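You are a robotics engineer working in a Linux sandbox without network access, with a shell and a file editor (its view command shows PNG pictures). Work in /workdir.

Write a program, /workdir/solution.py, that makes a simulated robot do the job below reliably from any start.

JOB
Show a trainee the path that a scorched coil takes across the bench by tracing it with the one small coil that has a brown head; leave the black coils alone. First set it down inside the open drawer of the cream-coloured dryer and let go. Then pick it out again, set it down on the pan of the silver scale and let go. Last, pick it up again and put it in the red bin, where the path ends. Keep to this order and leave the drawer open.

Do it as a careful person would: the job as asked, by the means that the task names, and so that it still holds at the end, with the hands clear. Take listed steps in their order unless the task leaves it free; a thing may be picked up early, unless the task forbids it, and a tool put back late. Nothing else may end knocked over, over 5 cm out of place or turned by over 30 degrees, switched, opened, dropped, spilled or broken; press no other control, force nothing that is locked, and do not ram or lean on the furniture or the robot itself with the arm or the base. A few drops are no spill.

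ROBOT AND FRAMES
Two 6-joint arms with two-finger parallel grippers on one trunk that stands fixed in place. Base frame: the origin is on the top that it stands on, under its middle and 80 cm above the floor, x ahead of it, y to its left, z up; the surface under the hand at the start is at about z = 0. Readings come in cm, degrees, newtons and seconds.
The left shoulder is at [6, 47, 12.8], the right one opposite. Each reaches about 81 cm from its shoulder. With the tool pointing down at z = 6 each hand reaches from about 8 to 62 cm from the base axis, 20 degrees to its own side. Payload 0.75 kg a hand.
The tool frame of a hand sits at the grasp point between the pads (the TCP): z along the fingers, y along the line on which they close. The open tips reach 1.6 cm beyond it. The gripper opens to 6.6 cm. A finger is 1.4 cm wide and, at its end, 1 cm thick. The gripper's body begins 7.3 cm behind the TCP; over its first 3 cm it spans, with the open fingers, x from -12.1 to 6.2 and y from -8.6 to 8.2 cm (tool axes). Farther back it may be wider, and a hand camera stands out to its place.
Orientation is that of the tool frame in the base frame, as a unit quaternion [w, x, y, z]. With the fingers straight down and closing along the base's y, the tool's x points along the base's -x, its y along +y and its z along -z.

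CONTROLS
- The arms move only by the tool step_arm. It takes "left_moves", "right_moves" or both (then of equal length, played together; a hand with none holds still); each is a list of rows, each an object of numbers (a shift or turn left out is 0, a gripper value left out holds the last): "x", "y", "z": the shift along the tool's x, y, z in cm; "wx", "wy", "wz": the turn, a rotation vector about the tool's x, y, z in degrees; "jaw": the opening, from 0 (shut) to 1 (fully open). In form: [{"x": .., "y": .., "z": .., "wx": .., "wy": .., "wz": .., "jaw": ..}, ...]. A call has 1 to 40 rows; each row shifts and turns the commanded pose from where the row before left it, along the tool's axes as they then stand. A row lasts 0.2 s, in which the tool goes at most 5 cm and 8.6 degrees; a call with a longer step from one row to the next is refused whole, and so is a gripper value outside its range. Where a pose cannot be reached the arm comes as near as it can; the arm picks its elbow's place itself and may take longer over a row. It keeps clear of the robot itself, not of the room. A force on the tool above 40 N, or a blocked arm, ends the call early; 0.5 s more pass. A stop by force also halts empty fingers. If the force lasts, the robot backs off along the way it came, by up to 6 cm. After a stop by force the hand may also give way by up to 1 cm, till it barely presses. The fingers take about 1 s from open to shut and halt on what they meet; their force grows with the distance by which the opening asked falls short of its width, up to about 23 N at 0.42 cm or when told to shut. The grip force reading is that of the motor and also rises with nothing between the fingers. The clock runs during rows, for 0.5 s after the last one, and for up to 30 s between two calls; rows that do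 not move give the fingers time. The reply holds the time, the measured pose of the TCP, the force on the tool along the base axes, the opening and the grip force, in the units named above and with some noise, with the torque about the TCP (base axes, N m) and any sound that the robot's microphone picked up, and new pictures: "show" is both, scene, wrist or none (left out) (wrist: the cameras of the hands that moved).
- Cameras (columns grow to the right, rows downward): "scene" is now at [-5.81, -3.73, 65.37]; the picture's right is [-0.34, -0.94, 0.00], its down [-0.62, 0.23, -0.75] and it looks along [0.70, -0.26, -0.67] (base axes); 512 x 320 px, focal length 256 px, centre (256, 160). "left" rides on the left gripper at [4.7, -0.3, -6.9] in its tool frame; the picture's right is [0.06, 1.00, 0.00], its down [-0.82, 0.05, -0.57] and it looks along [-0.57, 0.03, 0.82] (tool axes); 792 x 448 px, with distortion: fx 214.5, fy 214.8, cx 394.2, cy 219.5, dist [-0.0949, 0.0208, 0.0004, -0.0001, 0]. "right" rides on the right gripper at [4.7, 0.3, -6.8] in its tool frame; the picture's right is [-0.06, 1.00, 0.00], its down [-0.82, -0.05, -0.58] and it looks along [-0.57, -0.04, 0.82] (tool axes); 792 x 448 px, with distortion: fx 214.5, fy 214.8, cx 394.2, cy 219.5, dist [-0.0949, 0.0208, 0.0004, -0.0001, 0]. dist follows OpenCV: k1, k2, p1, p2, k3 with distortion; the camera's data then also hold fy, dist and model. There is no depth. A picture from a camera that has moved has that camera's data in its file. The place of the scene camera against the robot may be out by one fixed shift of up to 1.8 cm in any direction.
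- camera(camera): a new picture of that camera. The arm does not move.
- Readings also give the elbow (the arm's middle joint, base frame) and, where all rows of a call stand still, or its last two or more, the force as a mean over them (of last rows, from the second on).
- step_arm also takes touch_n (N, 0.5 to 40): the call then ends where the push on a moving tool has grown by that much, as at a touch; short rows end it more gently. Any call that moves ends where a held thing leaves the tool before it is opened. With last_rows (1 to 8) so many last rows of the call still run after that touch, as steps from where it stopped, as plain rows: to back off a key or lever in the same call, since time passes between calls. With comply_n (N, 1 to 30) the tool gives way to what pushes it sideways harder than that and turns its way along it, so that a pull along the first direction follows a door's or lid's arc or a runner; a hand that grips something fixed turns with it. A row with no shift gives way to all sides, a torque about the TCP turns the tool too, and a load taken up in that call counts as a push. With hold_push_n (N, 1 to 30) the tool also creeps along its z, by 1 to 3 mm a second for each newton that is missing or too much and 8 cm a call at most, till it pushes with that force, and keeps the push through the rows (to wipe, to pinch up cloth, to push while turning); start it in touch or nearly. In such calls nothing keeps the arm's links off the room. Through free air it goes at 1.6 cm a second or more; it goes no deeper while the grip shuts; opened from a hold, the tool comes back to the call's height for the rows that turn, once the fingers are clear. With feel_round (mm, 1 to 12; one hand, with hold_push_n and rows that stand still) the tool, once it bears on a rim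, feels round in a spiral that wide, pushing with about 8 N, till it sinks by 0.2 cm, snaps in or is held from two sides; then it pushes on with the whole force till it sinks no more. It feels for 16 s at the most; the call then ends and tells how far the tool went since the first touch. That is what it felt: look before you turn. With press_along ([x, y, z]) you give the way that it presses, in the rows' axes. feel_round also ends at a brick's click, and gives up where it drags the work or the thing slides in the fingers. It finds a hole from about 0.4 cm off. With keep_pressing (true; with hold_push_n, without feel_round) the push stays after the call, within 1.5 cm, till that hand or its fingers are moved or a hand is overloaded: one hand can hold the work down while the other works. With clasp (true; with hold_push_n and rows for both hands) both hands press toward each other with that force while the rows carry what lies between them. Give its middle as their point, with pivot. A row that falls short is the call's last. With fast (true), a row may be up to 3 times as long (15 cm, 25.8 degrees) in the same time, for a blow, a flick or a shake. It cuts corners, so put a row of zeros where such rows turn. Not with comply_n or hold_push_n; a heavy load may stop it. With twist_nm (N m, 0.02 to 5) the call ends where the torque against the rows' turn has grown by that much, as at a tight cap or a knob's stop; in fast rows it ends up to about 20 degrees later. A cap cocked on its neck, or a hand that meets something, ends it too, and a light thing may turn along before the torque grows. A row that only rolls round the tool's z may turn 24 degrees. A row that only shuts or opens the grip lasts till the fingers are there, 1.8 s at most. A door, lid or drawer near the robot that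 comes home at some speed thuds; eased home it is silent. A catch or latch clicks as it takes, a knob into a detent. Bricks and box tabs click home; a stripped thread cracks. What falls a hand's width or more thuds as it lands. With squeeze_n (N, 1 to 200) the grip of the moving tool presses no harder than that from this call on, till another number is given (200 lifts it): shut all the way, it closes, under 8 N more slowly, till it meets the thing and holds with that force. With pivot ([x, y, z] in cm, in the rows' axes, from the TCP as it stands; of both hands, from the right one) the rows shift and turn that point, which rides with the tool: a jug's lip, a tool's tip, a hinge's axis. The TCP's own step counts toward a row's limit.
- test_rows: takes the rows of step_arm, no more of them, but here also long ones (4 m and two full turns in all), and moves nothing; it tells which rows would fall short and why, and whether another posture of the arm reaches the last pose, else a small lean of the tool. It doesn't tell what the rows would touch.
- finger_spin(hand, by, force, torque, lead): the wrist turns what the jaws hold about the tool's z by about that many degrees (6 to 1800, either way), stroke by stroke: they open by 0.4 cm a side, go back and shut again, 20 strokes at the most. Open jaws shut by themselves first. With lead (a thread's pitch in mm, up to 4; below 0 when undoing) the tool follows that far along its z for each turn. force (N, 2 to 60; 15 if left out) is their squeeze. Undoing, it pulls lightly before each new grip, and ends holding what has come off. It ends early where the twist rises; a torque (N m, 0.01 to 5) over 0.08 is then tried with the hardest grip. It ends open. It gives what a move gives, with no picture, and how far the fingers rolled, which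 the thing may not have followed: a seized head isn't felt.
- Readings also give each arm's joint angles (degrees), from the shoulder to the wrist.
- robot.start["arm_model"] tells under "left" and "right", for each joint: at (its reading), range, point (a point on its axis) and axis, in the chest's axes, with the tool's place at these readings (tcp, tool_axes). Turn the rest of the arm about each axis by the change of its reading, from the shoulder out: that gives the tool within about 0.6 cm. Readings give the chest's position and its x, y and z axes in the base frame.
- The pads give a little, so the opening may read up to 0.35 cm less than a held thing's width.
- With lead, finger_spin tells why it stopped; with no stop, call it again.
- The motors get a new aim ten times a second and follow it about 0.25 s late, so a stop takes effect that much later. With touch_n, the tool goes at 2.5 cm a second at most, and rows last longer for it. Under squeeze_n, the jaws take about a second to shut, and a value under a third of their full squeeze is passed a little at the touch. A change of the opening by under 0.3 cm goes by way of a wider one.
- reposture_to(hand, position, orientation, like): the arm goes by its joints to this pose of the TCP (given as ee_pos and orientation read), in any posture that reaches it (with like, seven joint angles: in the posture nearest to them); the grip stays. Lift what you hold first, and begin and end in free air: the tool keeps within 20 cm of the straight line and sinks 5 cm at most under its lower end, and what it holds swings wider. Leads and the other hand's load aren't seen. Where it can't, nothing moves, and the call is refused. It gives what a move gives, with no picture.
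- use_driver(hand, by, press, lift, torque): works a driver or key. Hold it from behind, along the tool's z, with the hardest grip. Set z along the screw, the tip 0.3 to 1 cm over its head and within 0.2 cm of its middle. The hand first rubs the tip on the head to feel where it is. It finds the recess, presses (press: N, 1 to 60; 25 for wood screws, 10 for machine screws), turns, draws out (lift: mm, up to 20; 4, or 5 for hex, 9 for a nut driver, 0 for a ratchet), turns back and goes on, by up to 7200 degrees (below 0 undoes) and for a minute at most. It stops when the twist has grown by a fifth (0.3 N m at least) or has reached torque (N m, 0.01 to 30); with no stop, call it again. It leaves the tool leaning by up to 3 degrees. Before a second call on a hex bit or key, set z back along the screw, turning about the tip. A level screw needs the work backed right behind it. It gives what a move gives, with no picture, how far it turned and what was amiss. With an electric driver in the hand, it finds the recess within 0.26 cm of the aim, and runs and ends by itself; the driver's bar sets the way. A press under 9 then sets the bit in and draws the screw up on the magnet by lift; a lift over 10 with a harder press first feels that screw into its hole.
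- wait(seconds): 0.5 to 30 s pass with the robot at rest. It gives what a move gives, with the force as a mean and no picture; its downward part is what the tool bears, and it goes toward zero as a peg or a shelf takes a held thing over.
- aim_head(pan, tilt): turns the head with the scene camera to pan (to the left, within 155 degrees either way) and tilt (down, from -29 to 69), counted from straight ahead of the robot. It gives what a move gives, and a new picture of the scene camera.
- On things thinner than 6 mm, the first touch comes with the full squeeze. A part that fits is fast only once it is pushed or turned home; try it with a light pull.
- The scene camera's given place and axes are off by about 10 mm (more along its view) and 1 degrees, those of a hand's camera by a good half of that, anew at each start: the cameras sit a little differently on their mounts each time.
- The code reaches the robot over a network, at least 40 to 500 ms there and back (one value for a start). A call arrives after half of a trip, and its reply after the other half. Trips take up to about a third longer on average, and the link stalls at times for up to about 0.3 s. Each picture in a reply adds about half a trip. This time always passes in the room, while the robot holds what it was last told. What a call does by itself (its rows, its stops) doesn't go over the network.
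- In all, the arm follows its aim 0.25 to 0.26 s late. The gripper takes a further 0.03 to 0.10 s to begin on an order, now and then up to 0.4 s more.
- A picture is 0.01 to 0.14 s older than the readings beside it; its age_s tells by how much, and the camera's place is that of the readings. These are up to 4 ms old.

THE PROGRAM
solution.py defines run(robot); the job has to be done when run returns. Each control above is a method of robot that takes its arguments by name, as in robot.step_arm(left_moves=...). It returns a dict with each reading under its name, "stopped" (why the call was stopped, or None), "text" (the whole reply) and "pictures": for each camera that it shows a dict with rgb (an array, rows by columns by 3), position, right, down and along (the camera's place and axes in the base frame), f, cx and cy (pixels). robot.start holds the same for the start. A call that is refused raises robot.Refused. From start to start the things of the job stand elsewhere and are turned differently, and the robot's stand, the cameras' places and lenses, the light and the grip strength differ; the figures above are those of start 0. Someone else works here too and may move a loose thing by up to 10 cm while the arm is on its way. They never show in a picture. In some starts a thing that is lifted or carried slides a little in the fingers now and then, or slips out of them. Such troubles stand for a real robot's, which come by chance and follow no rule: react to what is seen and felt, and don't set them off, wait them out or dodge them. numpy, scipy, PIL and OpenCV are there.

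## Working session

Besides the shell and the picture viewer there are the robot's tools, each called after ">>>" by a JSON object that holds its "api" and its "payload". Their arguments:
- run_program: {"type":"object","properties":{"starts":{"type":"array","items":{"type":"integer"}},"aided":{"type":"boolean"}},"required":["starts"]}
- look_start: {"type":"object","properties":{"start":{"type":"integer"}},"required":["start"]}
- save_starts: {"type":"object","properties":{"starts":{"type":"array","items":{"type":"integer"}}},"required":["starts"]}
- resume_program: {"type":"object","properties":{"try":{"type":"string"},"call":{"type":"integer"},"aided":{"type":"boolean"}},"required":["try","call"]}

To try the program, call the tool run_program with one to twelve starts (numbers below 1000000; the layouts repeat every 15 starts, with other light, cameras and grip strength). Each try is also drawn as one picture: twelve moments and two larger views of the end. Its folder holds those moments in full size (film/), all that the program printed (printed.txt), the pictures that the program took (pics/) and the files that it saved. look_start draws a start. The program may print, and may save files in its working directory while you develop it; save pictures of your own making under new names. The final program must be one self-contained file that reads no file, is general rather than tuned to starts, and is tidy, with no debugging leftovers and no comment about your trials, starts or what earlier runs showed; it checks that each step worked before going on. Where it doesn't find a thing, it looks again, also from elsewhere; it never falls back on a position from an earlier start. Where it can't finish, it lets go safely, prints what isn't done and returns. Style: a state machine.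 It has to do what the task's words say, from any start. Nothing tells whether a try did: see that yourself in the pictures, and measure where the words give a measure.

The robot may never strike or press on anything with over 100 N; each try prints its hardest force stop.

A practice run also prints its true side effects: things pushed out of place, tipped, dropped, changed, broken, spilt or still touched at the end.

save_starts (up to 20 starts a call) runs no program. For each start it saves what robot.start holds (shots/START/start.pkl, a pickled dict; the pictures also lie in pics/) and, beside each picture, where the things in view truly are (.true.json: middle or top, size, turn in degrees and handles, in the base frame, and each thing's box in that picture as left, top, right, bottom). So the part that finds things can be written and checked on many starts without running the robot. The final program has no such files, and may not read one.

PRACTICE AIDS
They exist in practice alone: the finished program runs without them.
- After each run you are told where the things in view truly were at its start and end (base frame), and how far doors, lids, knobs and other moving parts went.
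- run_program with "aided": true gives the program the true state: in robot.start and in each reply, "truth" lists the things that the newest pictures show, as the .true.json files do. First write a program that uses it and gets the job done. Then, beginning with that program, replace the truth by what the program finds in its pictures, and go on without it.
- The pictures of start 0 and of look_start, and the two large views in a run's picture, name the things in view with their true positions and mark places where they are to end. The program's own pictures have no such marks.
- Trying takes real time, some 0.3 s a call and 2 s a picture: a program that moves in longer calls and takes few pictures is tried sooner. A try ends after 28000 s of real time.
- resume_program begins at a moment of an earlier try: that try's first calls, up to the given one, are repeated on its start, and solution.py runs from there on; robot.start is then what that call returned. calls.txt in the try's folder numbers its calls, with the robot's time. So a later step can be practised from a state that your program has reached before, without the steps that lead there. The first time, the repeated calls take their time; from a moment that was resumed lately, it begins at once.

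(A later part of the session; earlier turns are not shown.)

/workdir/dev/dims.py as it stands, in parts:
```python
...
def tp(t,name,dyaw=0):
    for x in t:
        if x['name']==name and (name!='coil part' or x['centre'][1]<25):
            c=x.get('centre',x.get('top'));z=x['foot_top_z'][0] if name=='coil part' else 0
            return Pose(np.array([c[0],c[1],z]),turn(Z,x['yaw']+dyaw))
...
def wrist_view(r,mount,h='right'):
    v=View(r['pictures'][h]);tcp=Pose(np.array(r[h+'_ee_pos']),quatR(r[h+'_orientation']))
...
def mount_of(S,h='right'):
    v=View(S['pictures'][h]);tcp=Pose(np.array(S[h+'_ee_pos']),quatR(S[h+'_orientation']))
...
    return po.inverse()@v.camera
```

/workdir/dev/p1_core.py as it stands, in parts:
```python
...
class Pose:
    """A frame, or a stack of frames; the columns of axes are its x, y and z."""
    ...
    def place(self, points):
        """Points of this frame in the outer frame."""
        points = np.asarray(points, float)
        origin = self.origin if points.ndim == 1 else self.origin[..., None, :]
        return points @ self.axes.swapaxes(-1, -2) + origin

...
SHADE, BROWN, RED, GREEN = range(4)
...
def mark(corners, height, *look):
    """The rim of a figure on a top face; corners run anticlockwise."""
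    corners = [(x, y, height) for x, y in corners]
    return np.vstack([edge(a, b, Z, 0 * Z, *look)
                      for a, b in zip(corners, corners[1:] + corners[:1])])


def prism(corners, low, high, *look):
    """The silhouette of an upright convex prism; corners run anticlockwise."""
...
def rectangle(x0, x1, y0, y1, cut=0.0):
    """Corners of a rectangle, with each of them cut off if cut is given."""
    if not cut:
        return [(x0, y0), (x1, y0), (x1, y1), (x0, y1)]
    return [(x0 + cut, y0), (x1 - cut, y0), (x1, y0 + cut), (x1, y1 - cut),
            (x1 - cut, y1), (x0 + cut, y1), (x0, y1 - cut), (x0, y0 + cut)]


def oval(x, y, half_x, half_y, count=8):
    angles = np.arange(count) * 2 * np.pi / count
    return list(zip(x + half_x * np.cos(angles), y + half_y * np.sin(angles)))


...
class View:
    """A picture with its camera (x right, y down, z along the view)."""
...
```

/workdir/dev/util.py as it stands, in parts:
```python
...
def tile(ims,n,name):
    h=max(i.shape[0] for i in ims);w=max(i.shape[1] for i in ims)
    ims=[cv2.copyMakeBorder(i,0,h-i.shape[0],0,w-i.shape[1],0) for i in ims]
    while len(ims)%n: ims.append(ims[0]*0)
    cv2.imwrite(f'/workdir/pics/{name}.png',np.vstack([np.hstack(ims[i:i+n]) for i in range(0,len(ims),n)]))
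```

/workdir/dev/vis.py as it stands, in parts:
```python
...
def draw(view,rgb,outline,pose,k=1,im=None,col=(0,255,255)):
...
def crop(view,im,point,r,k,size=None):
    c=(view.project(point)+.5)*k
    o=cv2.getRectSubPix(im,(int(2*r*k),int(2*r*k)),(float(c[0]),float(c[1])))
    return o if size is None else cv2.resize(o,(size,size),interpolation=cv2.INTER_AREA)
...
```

```bash
cd /workdir && cat dev/dims.py && cat t7.py && cat dev/util.py dev/vis.py
```

```text
import sys,time;sys.path.insert(0,'/workdir/dev')
from vis import *
from p1_core import *
from util import tile
def finger(v):
    return np.array([v['a'],v['g'],1.6]),np.array([-v['a'],v['g'],1.6]),np.array([v['cx'],v['cy'],-1]),np.array([v['dx'],v['dy'],-2])
FD=dict(a=.48,g=.03,cx=.73,cy=1.9,dx=-1.83,dy=.4)
def fingers(v,op):
    out=[]
    for s in(-1,1):
        A,B,C,D=[(P+[0,op/2,0])*[1,s,1] for P in finger(v)]
        for a,b,w in((C,A,1),(A,B,3),(B,D,1)):
            if s<0: a,b=b,a
            out.append(edge(a,b,X-Z,0*Z,SHADE,-1,0.25,w))
    return np.vstack(out)
def hide(view,tcp,op):
    m=np.ones(view.clear.shape,np.uint8)
    for s in(-1,1):
        P=np.array([[-2.6,.3,-5],[-1.83,.25,-2],[-.5,-.1,1.7],[.6,-.1,1.7],[.95,2.6,-2],[2.4,.9,-4.3],[2.5,9,-4.4],[0,9,-6.5]])
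        P=(P+[0,op/2,0])*[1,s,1];P=np.vstack([np.linspace(a,b,6) for a,b in zip(P,P[1:])])
        q=view.project(tcp.place(P));q=np.vstack([q,[[q[-1,0],2000],[q[0,0],2000]]])
        cv2.fillPoly(m,[np.int32(q)],0)
    m[400:]=0
    view.clear=cv2.erode(m,np.ones((5,5))).astype(np.float32)
DD=dict(x0=8.5,x1=30,w=12,kr=1.5,px0=-9.5,px1=-8.7,pw=12,pz=9,ww=10,wz=5.5,hx=-12.9,hw=5.1,hr=.5,hz=6.8,ww0=4.5,wz0=10.8,wz1=13,fw=9.8,fx1=9.2)
def dryer(d,sp=2.):
    top=mark(rectangle(d['x0'],d['x1'],-d['w'],d['w']),14,SHADE,0,sp)
    knobs=[mark(oval(13,y,d['kr'],d['kr'],6),14.3,SHADE,-1,sp,1.5) for y in(0,8.5)]
    button=mark(oval(13,-8.5,1.2,1.2,6),14.6,GREEN,1,sp,1.5)
    plate=mark(rectangle(d['px0'],d['px1'],-d['pw'],d['pw']),d['pz'],SHADE,0,sp,.6)
    walls=[edge((d['px1'],s*d['ww'],d['wz']),(d['x0'],s*d['ww'],d['wz']),Z,0*Z,SHADE,0,sp) for s in(-1,1)]
    floor=[edge((-7,s*d['fw'],3),(8,s*d['fw'],3),-s*Y,0*Z,SHADE,0,sp) for s in(-1,1)]
    handle=mark(rectangle(d['hx']-d['hr'],d['hx']+d['hr'],-d['hw'],d['hw']),d['hz'],SHADE,-1,sp,1.5)
    face=Pose(np.array([d['x0'],0,0]),np.array([-Y,Z,-X]).T)
    window=set_at(mark(rectangle(-d['ww0'],d['ww0'],d['wz0'],d['wz1']),0,SHADE,-1,sp,1.5),face)
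    return np.vstack([top,*knobs,button,plate,*walls,*floor,handle,window])
SD=dict(x0=-12.7,x1=9.1,w=8.4,cut=1.2,lx0=-11.5,lx1=-9.3,ly0=-3.1,ly1=2.7,br=.9)
def scale(d,sp=1.5):
    return np.vstack([mark(rectangle(d['x0'],d['x1'],-d['w'],d['w'],d['cut']),1.8,SHADE,0,sp),
        mark(rectangle(d['lx0'],d['lx1'],d['ly0'],d['ly1']),1.8,SHADE,0,sp,.7),mark(oval(-10.4,-5.5,d['br'],d['br'],6),2,SHADE,-1,sp,3)])
BD=dict(l=7,w=5,h=5,cut=.3)
def binm(d,sp=1.5): return prism(rectangle(-d['w'],d['w'],-d['l'],d['l'],d['cut']),0,d['h'],RED,1,sp)
CD=dict(l=2.3,w=.35,h=1.3,rx=1.95,rt=.28,rw=.85,rh=1.35)
def coil(d):
    bar=prism(rectangle(-d['l'],d['l'],-d['w'],d['w']),0,d['h'],SHADE,-1,.45)
    ring=prism(oval(0,0,d['rw'],d['rh'],12),-d['rt'],d['rt'],BROWN,1,.6)
    return np.vstack([bar,set_at(ring,Pose(np.array([d['rx'],0,6.7-d['rh']]),np.array([Y,Z,X]).T))])
def tp(t,name,dyaw=0):
    for x in t:
        if x['name']==name and (name!='coil part' or x['centre'][1]<25):
            c=x.get('centre',x.get('top'));z=x['foot_top_z'][0] if name=='coil part' else 0
            return Pose(np.array([c[0],c[1],z]),turn(Z,x['yaw']+dyaw))
def refine(build,d,items,doubt,step,iters=3,frozen=()):
    """items: [view,pose]; alternate pose fits and coordinate search on the dimensions"""
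    for it in range(iters):
        ms=[]
        for x in items:
            x[1],m=fit(x[0],build(d,*x[3:]),x[1],np.array(doubt)*(1 if it==0 else .4),slacks=(9,4.5,1.5,0) if it==0 else (1,0),sway=None if it==0 else .7);ms.append(m)
        def tot(dd):
            o=None if len(items[0])>3 else build(dd)
            return np.mean([x[0].match(build(dd,*x[3:]) if o is None else o,Pose(x[1].origin[None],x[1].axes[None]))[0] for x in items])
        for k in d:
            if k in frozen: continue
            c=d[k]+np.linspace(-1,1,9)*step*(1 if it<iters-1 else .4);d[k]=round(float(c[np.argmax([tot({**d,k:v}) for v in c])]),3)
        print(it,np.array(ms),round(tot(d),3))
    print(d);return d
def wrist_view(r,mount,h='right'):
    v=View(r['pictures'][h]);tcp=Pose(np.array(r[h+'_ee_pos']),quatR(r[h+'_orientation']))
    v.camera=tcp@mount;v.pivot=tcp.origin;v.sway=3.;v.tcp=tcp;hide(v,tcp,r[h+'_opening']);return v
def mount_of(S,h='right'):
    v=View(S['pictures'][h]);tcp=Pose(np.array(S[h+'_ee_pos']),quatR(S[h+'_orientation']))
    po,m=fit(v,fingers(FD,S[h+'_opening']),tcp,[.5,.5,.7,.3,.3,.5],slacks=(9,4.5,1.5,0),rounds=9,sway=0)
    return po.inverse()@v.camera
import sys;sys.path.insert(0,'dev')
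from dims import *
what=sys.argv[1]
build,d,name,dy,idx,doubt,step,rr={'dryer':(dryer,DD,'dryer drawer tray',90,[1,4,6,8,12],[.7]*3+[.1]*3,.6,130),'scale':(scale,SD,'parts scale pan',90,[1,17,18],[.7]*3+[.1]*3,.4,110),
 'bin':(binm,BD,'reject bin',0,[1,19,20],[.7]*3+[.1]*3,.3,110),'coil':(coil,CD,'coil part',0,[22,23,24,25],[.6]*3+[.1]*3,.12,45)}[what]
items=[];ims=[]
for s in [3,5,7,9,11]:
    L=pickle.load(open(f'runs/006_start{s}/log.pkl','rb'));m=mount_of(L[0]);T=tp(L[0]['truth'],name,dy)
    for n in idx:
        v=wrist_view(L[n],m);c=v.project(T.origin)
        if 30<c[0]<760 and 10<c[1]<300: v.rgb=L[n]['pictures']['right']['rgb'];v.tag=f'{s}/{n}';items.append([v,T,T])
    del L
refine(build,d,items,doubt,step,4,frozen=('l',) if what=='coil' else ())
for v,p,T in items:
    E=T@p.inverse();true=E@v.tcp
    m=v.match(build(d),Pose(p.origin[None],p.axes[None]))[0]
    print(v.tag,true.origin-v.tcp.origin,rotation_vector(E.axes),round(m,2))
    k=3 if what=='coil' else 1.5
    ims.append(label(crop(v,draw(v,v.rgb,build(d),p,k),p.place([8*(what=='dryer'),0,3]),rr,k,310),f'{v.tag} {m:.2f}'))
tile(ims[:15],5,what)
import numpy as np,cv2,pickle,json,glob
from scipy.spatial.transform import Rotation as Rot
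np.set_printoptions(precision=2,suppress=True,linewidth=170)
def quatR(q): return Rot.from_quat([q[1],q[2],q[3],q[0]]).as_matrix()
def proj(p,P):
    R=np.array([p['right'],p['down'],p['along']]);c=(np.asarray(P,float)-p['position'])@R.T
    x=c[...,:2]/np.maximum(c[...,2:],1e-3)
    if 'dist' in p:
        k1,k2,p1,p2,k3=p['dist'];r2=(x**2).sum(-1,keepdims=True);x=x*(1+k1*r2+k2*r2*r2)
    return x*[p['f'],p.get('fy',p['f'])]+[p['cx'],p['cy']]
def ray(p,uv):
    K=np.array([[p['f'],0,p['cx']],[0,p.get('fy',p['f']),p['cy']],[0,0,1]])
    x=cv2.undistortPointsIter(np.array(uv,float).reshape(-1,1,2),K,np.array(p.get('dist',np.zeros(5)),float),None,None,(3,50,1e-9))[:,0]
    return np.c_[x,np.ones(len(x))]@np.array([p['right'],p['down'],p['along']])
def tri(obs):
    A=np.zeros((3,3));b=np.zeros(3);rs=[]
    for p,uv in obs:
        d=ray(p,uv)[0];d/=np.linalg.norm(d);M=np.eye(3)-np.outer(d,d);A+=M;b+=M@p['position'];rs.append((M,p['position']))
    X=np.linalg.solve(A,b);return X,[round(float(np.linalg.norm(M@(X-o))),2) for M,o in rs]
def topview(p,z,x0,x1,y0,y1,k=14,grid=5):
    xs=x1-np.arange(int((x1-x0)*k))/k;ys=y1-np.arange(int((y1-y0)*k))/k
    P=np.stack(np.broadcast_arrays(xs[:,None],ys[None,:],z),-1);uv=proj(p,P).astype(np.float32)
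    im=cv2.remap(np.ascontiguousarray(p['rgb'][:,:,::-1]),uv[...,0],uv[...,1],cv2.INTER_CUBIC)
    for x in range(int(np.ceil(x0/grid))*grid,int(x1)+1,grid):
        for y in range(int(np.ceil(y0/grid))*grid,int(y1)+1,grid): cv2.circle(im,(int((y1-y)*k),int((x1-x)*k)),1,(0,255,255),-1)
        cv2.putText(im,str(x),(0,int((x1-x)*k)),0,0.35,(0,255,255))
    for y in range(int(np.ceil(y0/grid))*grid,int(y1)+1,grid): cv2.putText(im,str(y),(int((y1-y)*k)-8,10),0,0.35,(0,255,255))
    return im
def tile(ims,n,name):
    h=max(i.shape[0] for i in ims);w=max(i.shape[1] for i in ims)
    ims=[cv2.copyMakeBorder(i,0,h-i.shape[0],0,w-i.shape[1],0) for i in ims]
    while len(ims)%n: ims.append(ims[0]*0)
    cv2.imwrite(f'/workdir/pics/{name}.png',np.vstack([np.hstack(ims[i:i+n]) for i in range(0,len(ims),n)]))
from util import *
def draw(view,rgb,outline,pose,k=1,im=None,col=(0,255,255)):
    if im is None: im=cv2.resize(np.ascontiguousarray(rgb[:,:,::-1]),None,fx=k,fy=k,interpolation=cv2.INTER_CUBIC)
    eye=pose.local(view.camera.origin)
    m,r,f,b=outline[:,:12].reshape(-1,4,3).swapaxes(0,1)
    v=(((eye-m)*f).sum(1)>0)!=(((eye-m)*b).sum(1)>0)
    a=(view.project(pose.place(m-r*.3))+.5)*k-.5;e=(view.project(pose.place(m+r*.3))+.5)*k-.5
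    for p,q in zip(a[v],e[v]):
        if np.abs(p).max()<1e4: cv2.line(im,tuple(np.int32(p*16)),tuple(np.int32(q*16)),col,1,cv2.LINE_AA,4)
    return im
def crop(view,im,point,r,k,size=None):
    c=(view.project(point)+.5)*k
    o=cv2.getRectSubPix(im,(int(2*r*k),int(2*r*k)),(float(c[0]),float(c[1])))
    return o if size is None else cv2.resize(o,(size,size),interpolation=cv2.INTER_AREA)
def label(im,t):
    cv2.putText(im,t,(3,13),0,0.42,(0,0,0),3);cv2.putText(im,t,(3,13),0,0.42,(0,255,255),1);return im
```

```bash
cd /workdir && cat dev/xlib.py dev/e4.py && cat show_truth.py && cat shots/0/pics/000_scene.true.json | head -c 5000
```

```text
import numpy as np, pickle, cv2
from scipy.spatial.transform import Rotation as Rot
np.set_printoptions(precision=2,suppress=True,linewidth=150)
def quatR(q): return Rot.from_quat([q[1],q[2],q[3],q[0]]).as_matrix()
DOWN=np.array([[-1,0,0],[0,1,0],[0,0,-1.]])
def Rz(a): return Rot.from_euler('z',a,degrees=True).as_matrix()
def Ry(a): return Rot.from_euler('y',a,degrees=True).as_matrix()
def tool(yaw,pitch=0): return Rz(yaw)@Ry(-pitch)@DOWN
class X:
    def __init__(s,robot):
        s.r=robot; s.last=robot.start; s.log=[robot.start]
        s.p=np.array(s.last['right_ee_pos']); s.R=quatR(s.last['right_orientation'])
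    def meas(s): return np.array(s.last['right_ee_pos']),quatR(s.last['right_orientation'])
    def rows(s,p,R,step=3.0,ang=7.0,jaw=None):
        rv=Rot.from_matrix(s.R.T@R).as_rotvec(degrees=True)
        n=int(max(1,np.ceil(np.linalg.norm(p-s.p)/step),np.ceil(np.linalg.norm(rv)/ang)))
        out=[];Rc=s.R
        for i in range(n):
            d=Rc.T@(p-s.p)/n; w=rv/n
            row=dict(x=d[0],y=d[1],z=d[2],wx=w[0],wy=w[1],wz=w[2])
            if jaw is not None: row['jaw']=jaw
            out.append({k:float(v) for k,v in row.items()}); Rc=Rc@Rot.from_rotvec(w,degrees=True).as_matrix()
        return out
    def go(s,p,R=None,step=3.0,jaw=None,tag='',**kw):
        p=np.array(p,float); R=s.R if R is None else R
        s.last=s.r.step_arm(right_moves=s.rows(p,R,step,jaw=jaw),**kw); s.p,s.R=p,R
        s.log.append(s.last); s.rep(tag); return s.last
    def rep(s,tag=''):
        mp,mR=s.meas()
        print(tag,'t',s.last['time'],'cmd',s.p,'err',mp-s.p,'rot',Rot.from_matrix(mR@s.R.T).as_rotvec(degrees=True),'F',s.last['right_contact_force'],'op',s.last['right_opening'],s.last['right_grasp_force'],'stop',s.last['stopped'])
    def cam(s,c):
        s.last=s.r.camera(camera=c); s.log.append(s.last); return s.last
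    def save(s): pickle.dump(s.log,open('log.pkl','wb'))
    def settle(s,p,R=None,tol=0.12,n=5,**kw):
        p=np.array(p,float); s.go(p,R,tag='go',**kw)
        for i in range(n):
            e=p-s.meas()[0]
            if np.abs(e).max()<tol: break
            s.go(s.p+0.8*e,tag='  fix'); print('      left',p-s.meas()[0])
    def coil(s):
        T=[t for t in s.last['truth'] if t['name']=='coil part' and t['centre'][1]<25][0]
        print('   coil',T); return T
    def thing(s,n): return [t for t in s.last['truth'] if t['name']==n][0]
def run(robot):
    x=X(robot); x.rep=lambda tag='':None
    def head(p,t):
        x.last=robot.aim_head(pan=p,tilt=t); x.log.append(x.last)
    th=lambda n:[t for t in robot.start['truth'] if t['name']==n and t.get('centre',[0,0])[1]<25][0]
    D,S,B,T=[th(n) for n in('dryer drawer tray','parts scale pan','reject bin','coil part')]
    az=lambda p:np.degrees(np.arctan2(p[1]+47,p[0]-6))
    try:
        x.go([31,-47,32],tool(0,0),show='wrist')
        head(-35,55); head(0,55)
        yd=D['top'][1]
        for yaw,pitch,xx,z in[(0,0,33,24),(0,0,33,16),(0,20,31,24),(0,40,27,24),(50,0,33,24),(100,0,35,24),(160,0,38,25),(60,0,33,24),(-50,0,33,24),(-100,0,35,24),(-150,0,38,25),(-60,0,33,24),(0,0,33,24)]:
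            x.go([xx,yd,z],tool(yaw,pitch),show='wrist' if yaw not in(60,-60) else 'none')
        s=np.array(S['top']);a=az(s);u=Rz(a)[:,0]
        x.go(s-u*9+[0,0,22],tool(a,10),show='wrist')
        x.go(s-u*6+[0,0,18],tool(a,25),show='wrist')
        s=np.array(B['centre']);a=az(s);u=Rz(a)[:,0]
        x.go(s-u*12+[0,0,20],tool(a,25),show='wrist')
        x.go(s-u*7+[0,0,14],tool(a,40),show='wrist')
        c=np.array(T['centre']); ring=c+Rz(T['yaw'])[:,0]*1.95; ring[2]=5.35
        yaw=az(c)+(T['yaw']-90-az(c)+90)%180-90
        x.go(ring+[0,0,18],tool(az(c),0),show='wrist')
        x.go(ring+[0,0,12],tool(yaw,0),show='wrist')
        x.go(ring+[0,0,7],tool(yaw,0),jaw=.6,show='wrist')
        x.go(ring+[0,0,4],tool(yaw,0),show='wrist')
        x.go(ring+[0,0,4],tool(yaw,20),show='wrist')
        x.go(ring+[0,0,14],tool(yaw,0))
    finally: x.save()
import json,sys,pickle,glob,os
for s in sorted(int(os.path.basename(d)) for d in glob.glob('shots/*')):
    if not os.path.exists(f'shots/{s}/start.pkl'): continue
    t=json.load(open(f'shots/{s}/pics/000_scene.true.json'))['things']
    st=pickle.load(open(f'shots/{s}/start.pkl','rb'))
    print('---',s,'L',st['left_ee_pos'],'R',st['right_ee_pos'],st['head pan, tilt'],st['pictures']['scene']['position'],st['pictures']['scene']['f'],st['pictures']['right']['f'], st['chest position'])
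    n=0
    for x in t:
        if x['name']=='coil part' and x['foot_top_z'][0]>5: n+=1; continue
        print('   ',x['name'],x.get('centre',x.get('top')),x.get('size'),x.get('yaw'),x.get('tilt'),x.get('foot_top_z'))
    print('    tray coils',n)
{"time_s": 0.0, "things": [{"name": "coil part", "centre": [29.2, -22.0, 3.4], "size": [4.6, 1.7, 6.7], "yaw": 73.0, "tilt": 0, "foot_top_z": [0.0, 6.7], "box": [262, 231, 279, 247]}, {"name": "dryer drawer tray", "top": [35.0, -49.0, 3.0], "size": [19.0, 14.0], "yaw": -90.0}, {"name": "parts scale pan", "top": [60.6, -25.5, 1.8], "size": [14.6, 14.0], "yaw": -90.0}, {"name": "reject bin", "centre": [46.9, 0.5, 2.5], "size": [10.0, 14.0, 5.0], "yaw": -138.0, "tilt": 0, "foot_top_z": [0.0, 5.0], "box": [148, 188, 206, 242]}, {"name": "coil part", "centre": [38.4, 48.8, 14.2], "size": [4.6, 1.7, 6.7], "yaw": -92.0, "tilt": 0, "foot_top_z": [10.8, 17.5]}, {"name": "coil part", "centre": [47.2, 48.6, 14.2], "size": [4.6, 1.7, 6.7], "yaw": -91.0, "tilt": 0, "foot_top_z": [10.8, 17.5]}, {"name": "coil part", "centre": [47.1, 42.5, 14.2], "size": [4.6, 1.7, 6.7], "yaw": -91.0, "tilt": 0, "foot_top_z": [10.8, 17.5]}, {"name": "coil part", "centre": [47.3, 54.7, 14.2], "size": [4.6, 1.7, 6.7], "yaw": -91.0, "tilt": 0, "foot_top_z": [10.8, 17.5]}, {"name": "coil part", "centre": [29.5, 42.9, 14.2], "size": [4.6, 1.7, 6.7], "yaw": -91.0, "tilt": 0, "foot_top_z": [10.8, 17.5]}, {"name": "coil part", "centre": [38.2, 36.6, 14.2], "size": [4.6, 1.7, 6.7], "yaw": -91.0, "tilt": 0, "foot_top_z": [10.8, 17.5], "box": [0, 247, 18, 268]}, {"name": "coil part", "centre": [29.7, 55.0, 14.2], "size": [4.6, 1.7, 6.7], "yaw": -91.0, "tilt": 0, "foot_top_z": [10.8, 17.5]}, {"name": "coil part", "centre": [38.7, 61.0, 14.2], "size": [4.6, 1.7, 6.7], "yaw":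 -91.0, "tilt": 0, "foot_top_z": [10.8, 17.5]}, {"name": "coil part", "centre": [47.0, 36.5, 14.2], "size": [4.6, 1.7, 6.7], "yaw": -91.0, "tilt": 0, "foot_top_z": [10.8, 17.5], "box": [0, 214, 29, 236]}, {"name": "dryer power switch", "centre": [48.0, -40.5, 15.6], "handles": [[48.0, -40.5, 16.1]], "moves": "turns", "axis": [0.0, 0.0, -1.0], "pivot": [48.0, -40.5, 14.0], "now": 0.0, "shut_open": [0.0, 90.0], "box": [299, 144, 306, 154]}, {"name": "coil part", "centre": [29.8, 61.2, 14.2], "size": [4.6, 1.7, 6.7], "yaw": -90.0, "tilt": 0, "foot_top_z": [10.8, 17.5]}, {"name": "rework tray", "centre": [45.0, 48.5, 6.0], "size": [32.6, 38.4, 12.0], "yaw": -91.0, "tilt": 0, "foot_top_z": [0.0, 12.0], "box": [0, 180, 67, 320]}]}
```

View /workdir/start0/pics/000_scene.png

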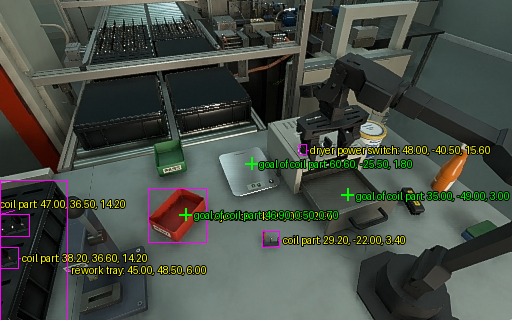

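```bash
cd /workdir && time python t7.py scale | head -12; time python t7.py bin | head -22
```

```text
0 [0.42 0.6  0.45 0.52 0.59 0.39 0.52 0.62 0.48 0.32 0.64 0.46 0.53 0.63 0.46] 0.525
1 [0.42 0.65 0.44 0.56 0.61 0.42 0.57 0.67 0.49 0.33 0.67 0.46 0.61 0.67 0.46] 0.536
2 [0.43 0.66 0.45 0.56 0.61 0.42 0.57 0.68 0.49 0.33 0.67 0.47 0.61 0.67 0.46] 0.538
3 [0.43 0.66 0.45 0.56 0.61 0.42 0.57 0.68 0.48 0.34 0.67 0.47 0.61 0.67 0.46] 0.541
{'x0': -12.7, 'x1': 9.1, 'w': 8.4, 'cut': 1.2, 'lx0': -11.54, 'lx1': -9.3, 'ly0': -3.0, 'ly1': 3.0, 'br': 1.06}
3/1 [-0.13 -0.31  0.26] [2.11 0.74 1.4 ] 0.43
3/17 [-0.61  0.03 -0.3 ] [0.45 0.27 0.8 ] 0.66
3/18 [-0.54  0.02 -0.08] [-0.05  0.6   0.11] 0.45
5/1 [-0.74  1.1  -0.35] [ 4.84 -3.37  4.57] 0.56
5/17 [-0.53  0.26  0.64] [5.29 1.33 2.59] 0.62
5/18 [-0.56  0.23  0.74] [3.16 0.51 1.28] 0.42
7/1 [ 0.2   0.15 -0.69] [ 0.62  1.72 -2.22] 0.57
0 [0.79 0.79 0.71 0.74 0.68 0.69 0.77 0.66 0.43 0.76 0.72 0.67 0.78 0.65] 0.702
1 [0.79 0.79 0.73 0.74 0.68 0.7  0.77 0.66 0.43 0.77 0.75 0.69 0.78 0.67] 0.711
2 [0.79 0.79 0.73 0.74 0.68 0.71 0.77 0.66 0.43 0.77 0.75 0.7  0.78 0.67] 0.712
3 [0.79 0.79 0.73 0.74 0.68 0.71 0.77 0.66 0.43 0.77 0.75 0.7  0.78 0.67] 0.712
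{'l': 7.0, 'w': 5.0, 'h': 5.0, 'cut': 0.3}
3/1 [-0.   -0.92  0.03] [2.39 1.25 1.76] 0.79
3/19 [-0.35 -0.62  0.08] [0.43 1.41 0.87] 0.79
3/20 [-0.18 -0.61  0.  ] [ 0.06  1.45 -0.38] 0.73
5/19 [ 0.05 -0.25  1.28] [2.93 4.37 1.55] 0.74
5/20 [-0.46 -0.64  1.03] [ 3.22  1.75 -1.28] 0.68
7/1 [ 0.64 -0.89  1.27] [-0.41  2.62 -2.39] 0.71
7/19 [-0.65 -0.51 -0.25] [-0.89  0.59 -3.71] 0.77
7/20 [-0.14 -0.48 -0.43] [-0.71  1.8  -3.08] 0.66
9/1 [-0.15 -0.4   0.13] [-3.38  1.78  3.05] 0.43
9/19 [-0.31 -0.49 -0.13] [-3.99 -2.37  2.69] 0.77
9/20 [-0.58 -0.01 -0.34] [-4.92 -2.84  3.93] 0.75
11/1 [-1.68 -0.56  1.77] [-1.3  -3.39 -2.15] 0.7
11/19 [-0.37 -0.23  0.45] [ 3.29 -0.97 -1.48] 0.78
11/20 [-0.57 -0.5   0.64] [ 3.84 -0.72  0.27] 0.67
real	0m20.673s
user	0m19.955s
sys	0m0.648s

real	0m18.184s
user	0m17.912s
sys	0m0.480s
```

View /workdir/pics/scale.png

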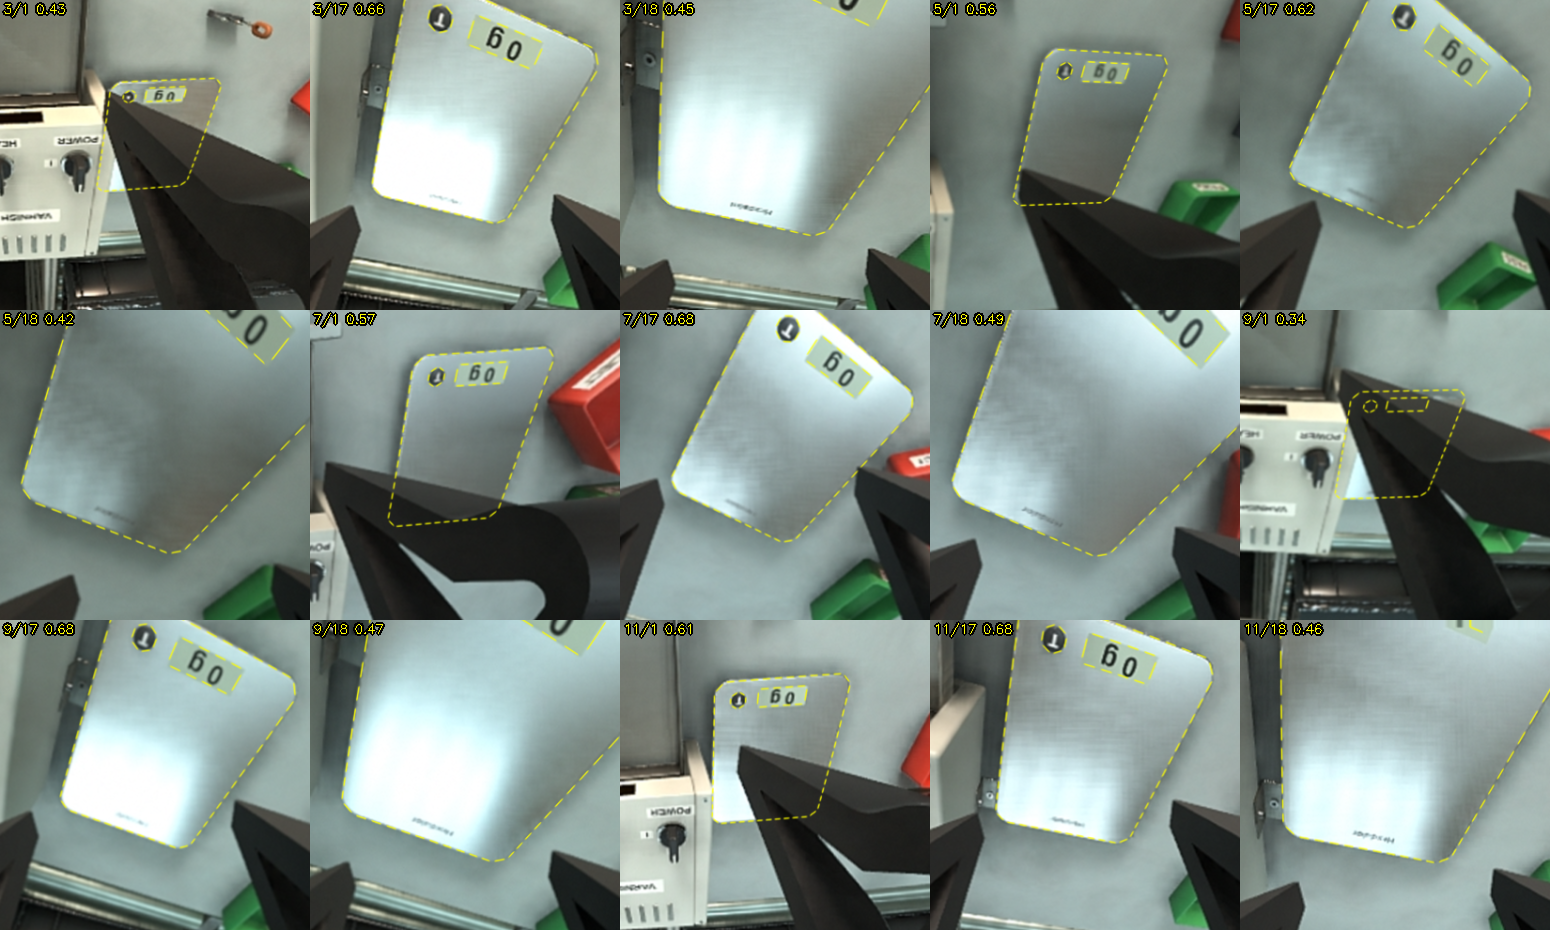

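View /workdir/pics/bin.png

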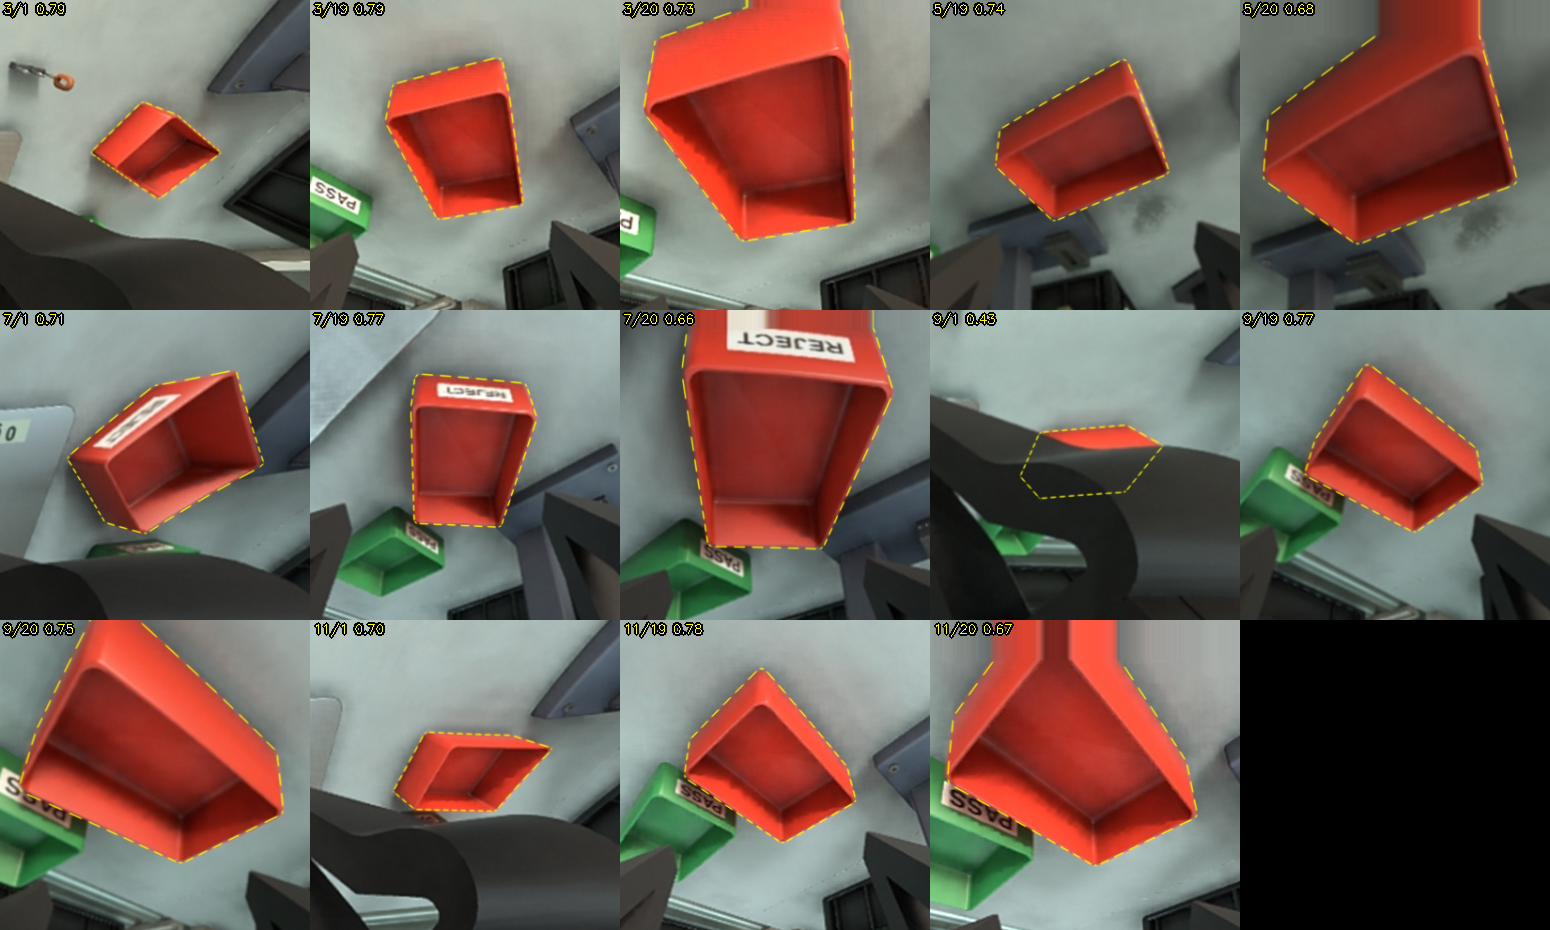

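```bash
cd /workdir && cat > t8.py <<'E'
import sys;sys.path.insert(0,'dev')
from util import *
ims=[]
for s in [5,7,9]:
    L=pickle.load(open(f'runs/006_start{s}/log.pkl','rb'))
    for n in(2,3): ims.append(cv2.resize(L[n]['pictures']['scene']['rgb'][:,:,::-1],None,fx=1.5,fy=1.5,interpolation=cv2.INTER_CUBIC))
tile(ims,2,'m1')
E
python t8.py; python show_truth.py | grep -e '---'
```

```text
--- 0 L [39.66, 47.11, 27.78] R [31.22, -35.08, 28.37] [-20.1, 41.7] [-5.81 -3.73 65.37] 256.2 214.5 [-0.01, 0.01, 12.8]
--- 1 L [39.72, 47.04, 28.22] R [32.85, -39.79, 28.69] [-25.8, 52.7] [-7.5  -4.1  63.42] 245.7 214.5 [-0.01, 0.01, 12.79]
--- 2 L [39.73, 46.99, 30.57] R [28.77, -35.23, 31.06] [-31.1, 61.9] [-9.15 -4.13 62.01] 216.7 214.5 [-0.0, -0.0, 12.79]
--- 3 L [39.56, 47.0, 20.47] R [33.19, -37.8, 33.67] [-10.1, 53.4] [-6.8  -1.65 63.3 ] 221.6 214.5 [0.0, -0.01, 12.8]
--- 4 L [28.96, 0.33, 23.46] R [35.96, -41.35, 28.89] [8.2, 59.2] [-7.63  1.21 62.41] 198.7 214.5 [-0.01, 0.01, 12.81]
--- 5 L [30.07, 47.0, 32.29] R [25.9, -32.94, 32.5] [-11.0, 51.6] [-6.58 -1.83 63.6 ] 192.6 214.5 [0.0, -0.0, 12.78]
--- 6 L [39.62, 46.95, 20.49] R [28.27, -30.91, 35.27] [-16.2, 51.0] [-6.69 -2.7  63.71] 237.7 214.5 [0.01, 0.01, 12.8]
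--- 7 L [39.64, 47.0, 25.55] R [31.99, -40.36, 25.99] [-17.0, 56.2] [-7.47 -2.61 62.86] 244.3 214.5 [0.0, 0.0, 12.8]
--- 8 L [29.99, 47.02, 31.4] R [34.76, -47.12, 31.79] [-32.3, 63.9] [-9.53 -4.1  61.75] 241.9 214.5 [0.0, -0.01, 12.79]
--- 9 L [39.67, 47.01, 28.85] R [26.28, -38.23, 29.36] [-9.6, 42.3] [-5.36 -1.79 65.27] 192.7 214.5 [0.0, -0.02, 12.79]
--- 10 L [39.69, 46.96, 26.41] R [30.63, -28.54, 26.92] [-18.0, 61.8] [-8.37 -2.48 62.03] 253.1 214.5 [0.02, 0.01, 12.79]
--- 11 L [39.67, 46.96, 27.87] R [29.58, -37.07, 28.41] [-26.8, 53.1] [-7.62 -4.23 63.35] 223.3 214.5 [-0.0, -0.0, 12.78]
--- 12 L [39.56, 46.95, 20.43] R [27.62, -31.46, 33.97] [-22.9, 64.3] [-9.   -2.95 61.7 ] 248.5 214.5 [0.01, 0.0, 12.79]
--- 13 L [39.55, 47.07, 20.47] R [31.11, -34.34, 35.98] [-13.0, 61.1] [-8.08 -1.83 62.12] 213.0 214.5 [0.0, 0.0, 12.81]
```

View /workdir/pics/m1.png

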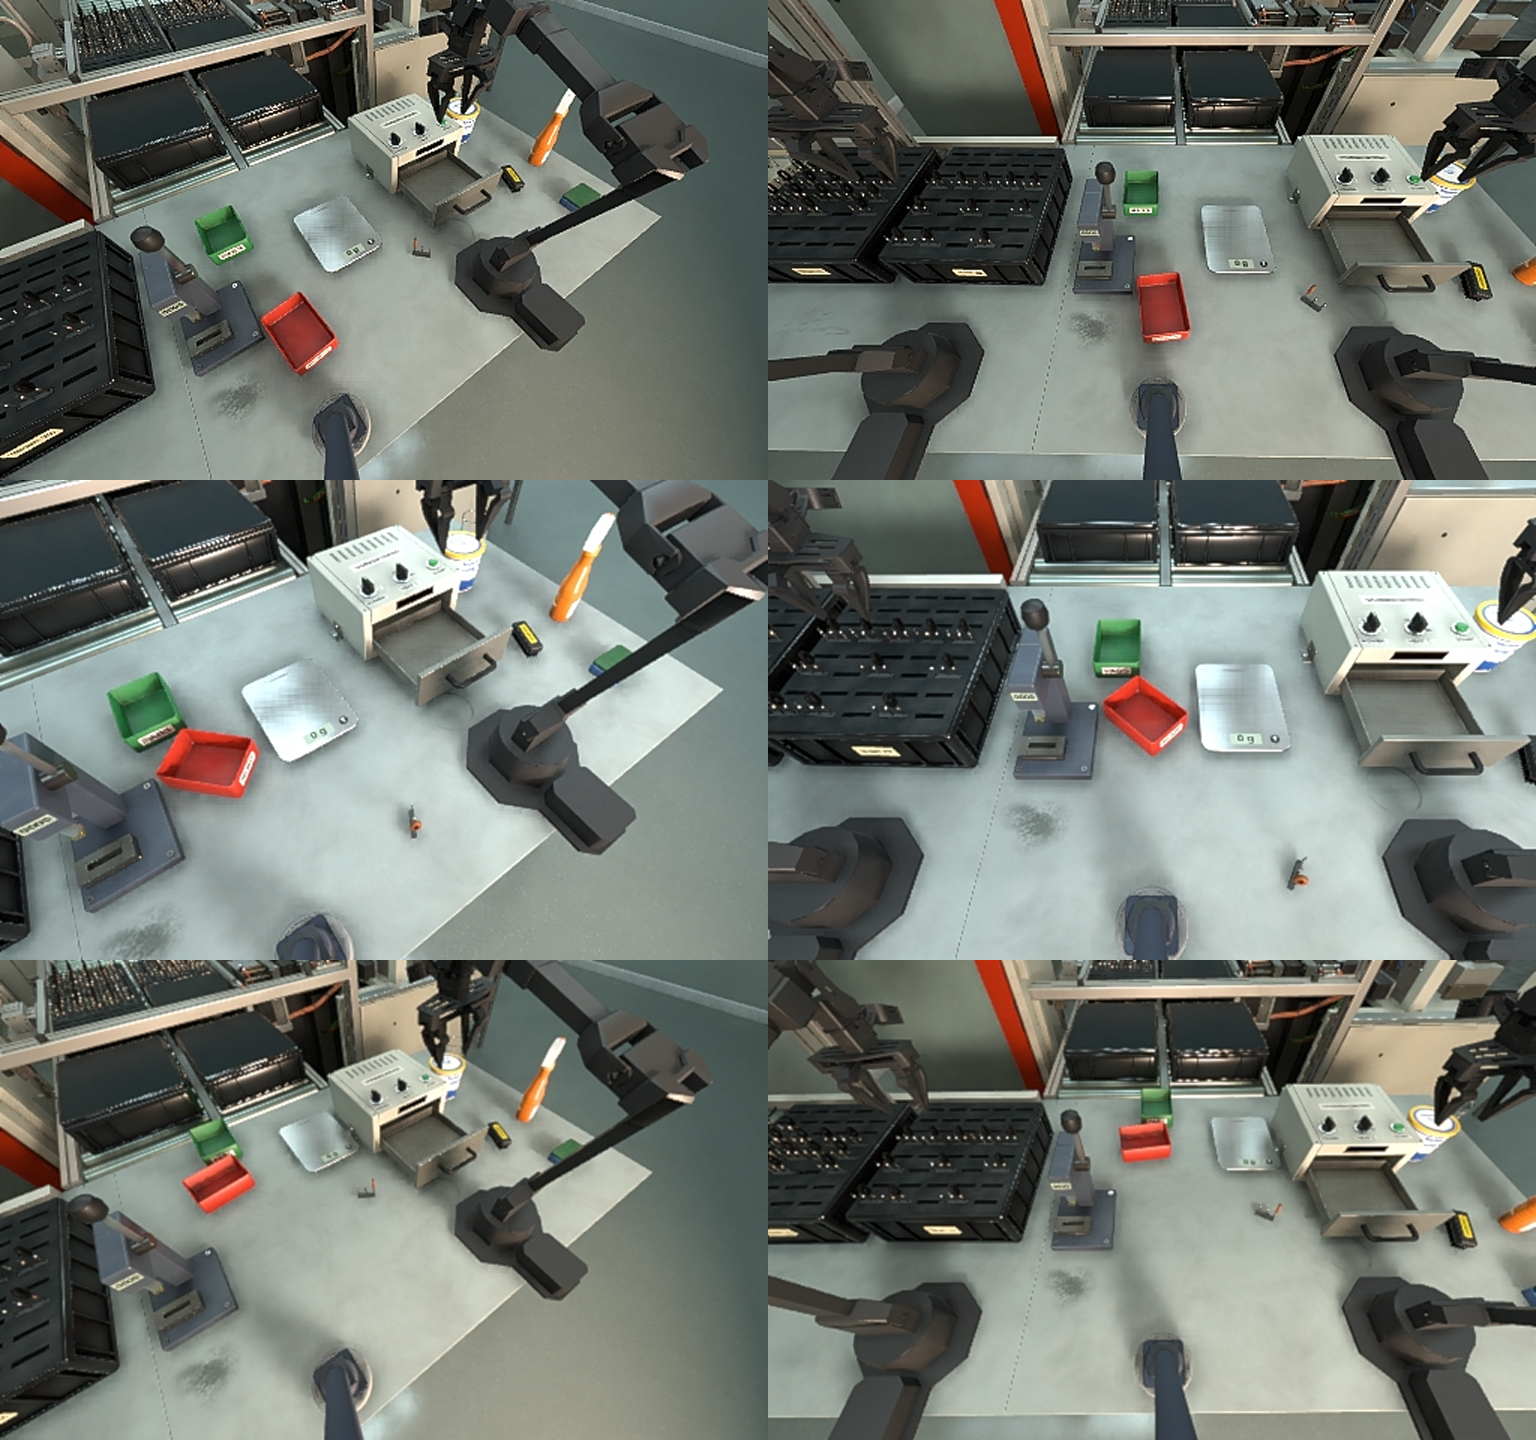

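```bash
cd /workdir && cat > t8.py <<'E'
import sys;sys.path.insert(0,'dev')
from dims import *
ims=[]
def press(sp=1.5):
    return np.vstack([prism(rectangle(-6.5,10.5,-7,7),0,1.8,SHADE,-1,sp),
      prism(rectangle(-3,3,-3,3),14,22,SHADE,-1,sp),prism(rectangle(4,10,-3,3),1.8,22,SHADE,-1,sp),mark(oval(0,-4.6,2,2),33.5,SHADE,-1,sp)])
P=lambda y:Pose(np.array([28.5,y+67,0]),np.eye(3))
for s,n,c in [(7,2,'scene'),(7,3,'scene'),(11,2,'scene'),(11,3,'scene'),(7,1,'right'),(5,1,'right'),(7,19,'right'),(5,21,'right')]:
    L=pickle.load(open(f'runs/006_start{s}/log.pkl','rb'))
    y=tp(L[0]['truth'],'dryer drawer tray',90).origin[1]
    v=View(L[n]['pictures'][c]) if c=='scene' else wrist_view(L[n],mount_of(L[0]))
    rgb=np.uint8(255*(L[n]['pictures'][c]['rgb']/255)**.6)
    r=80 if c=='scene' else 150
    ims.append(crop(v,draw(v,rgb,press(),P(y),3),P(y).place([0,0,15]),r,3,400))
tile(ims,4,'m1')
E
python t8.py
```

```text
(no output)
```

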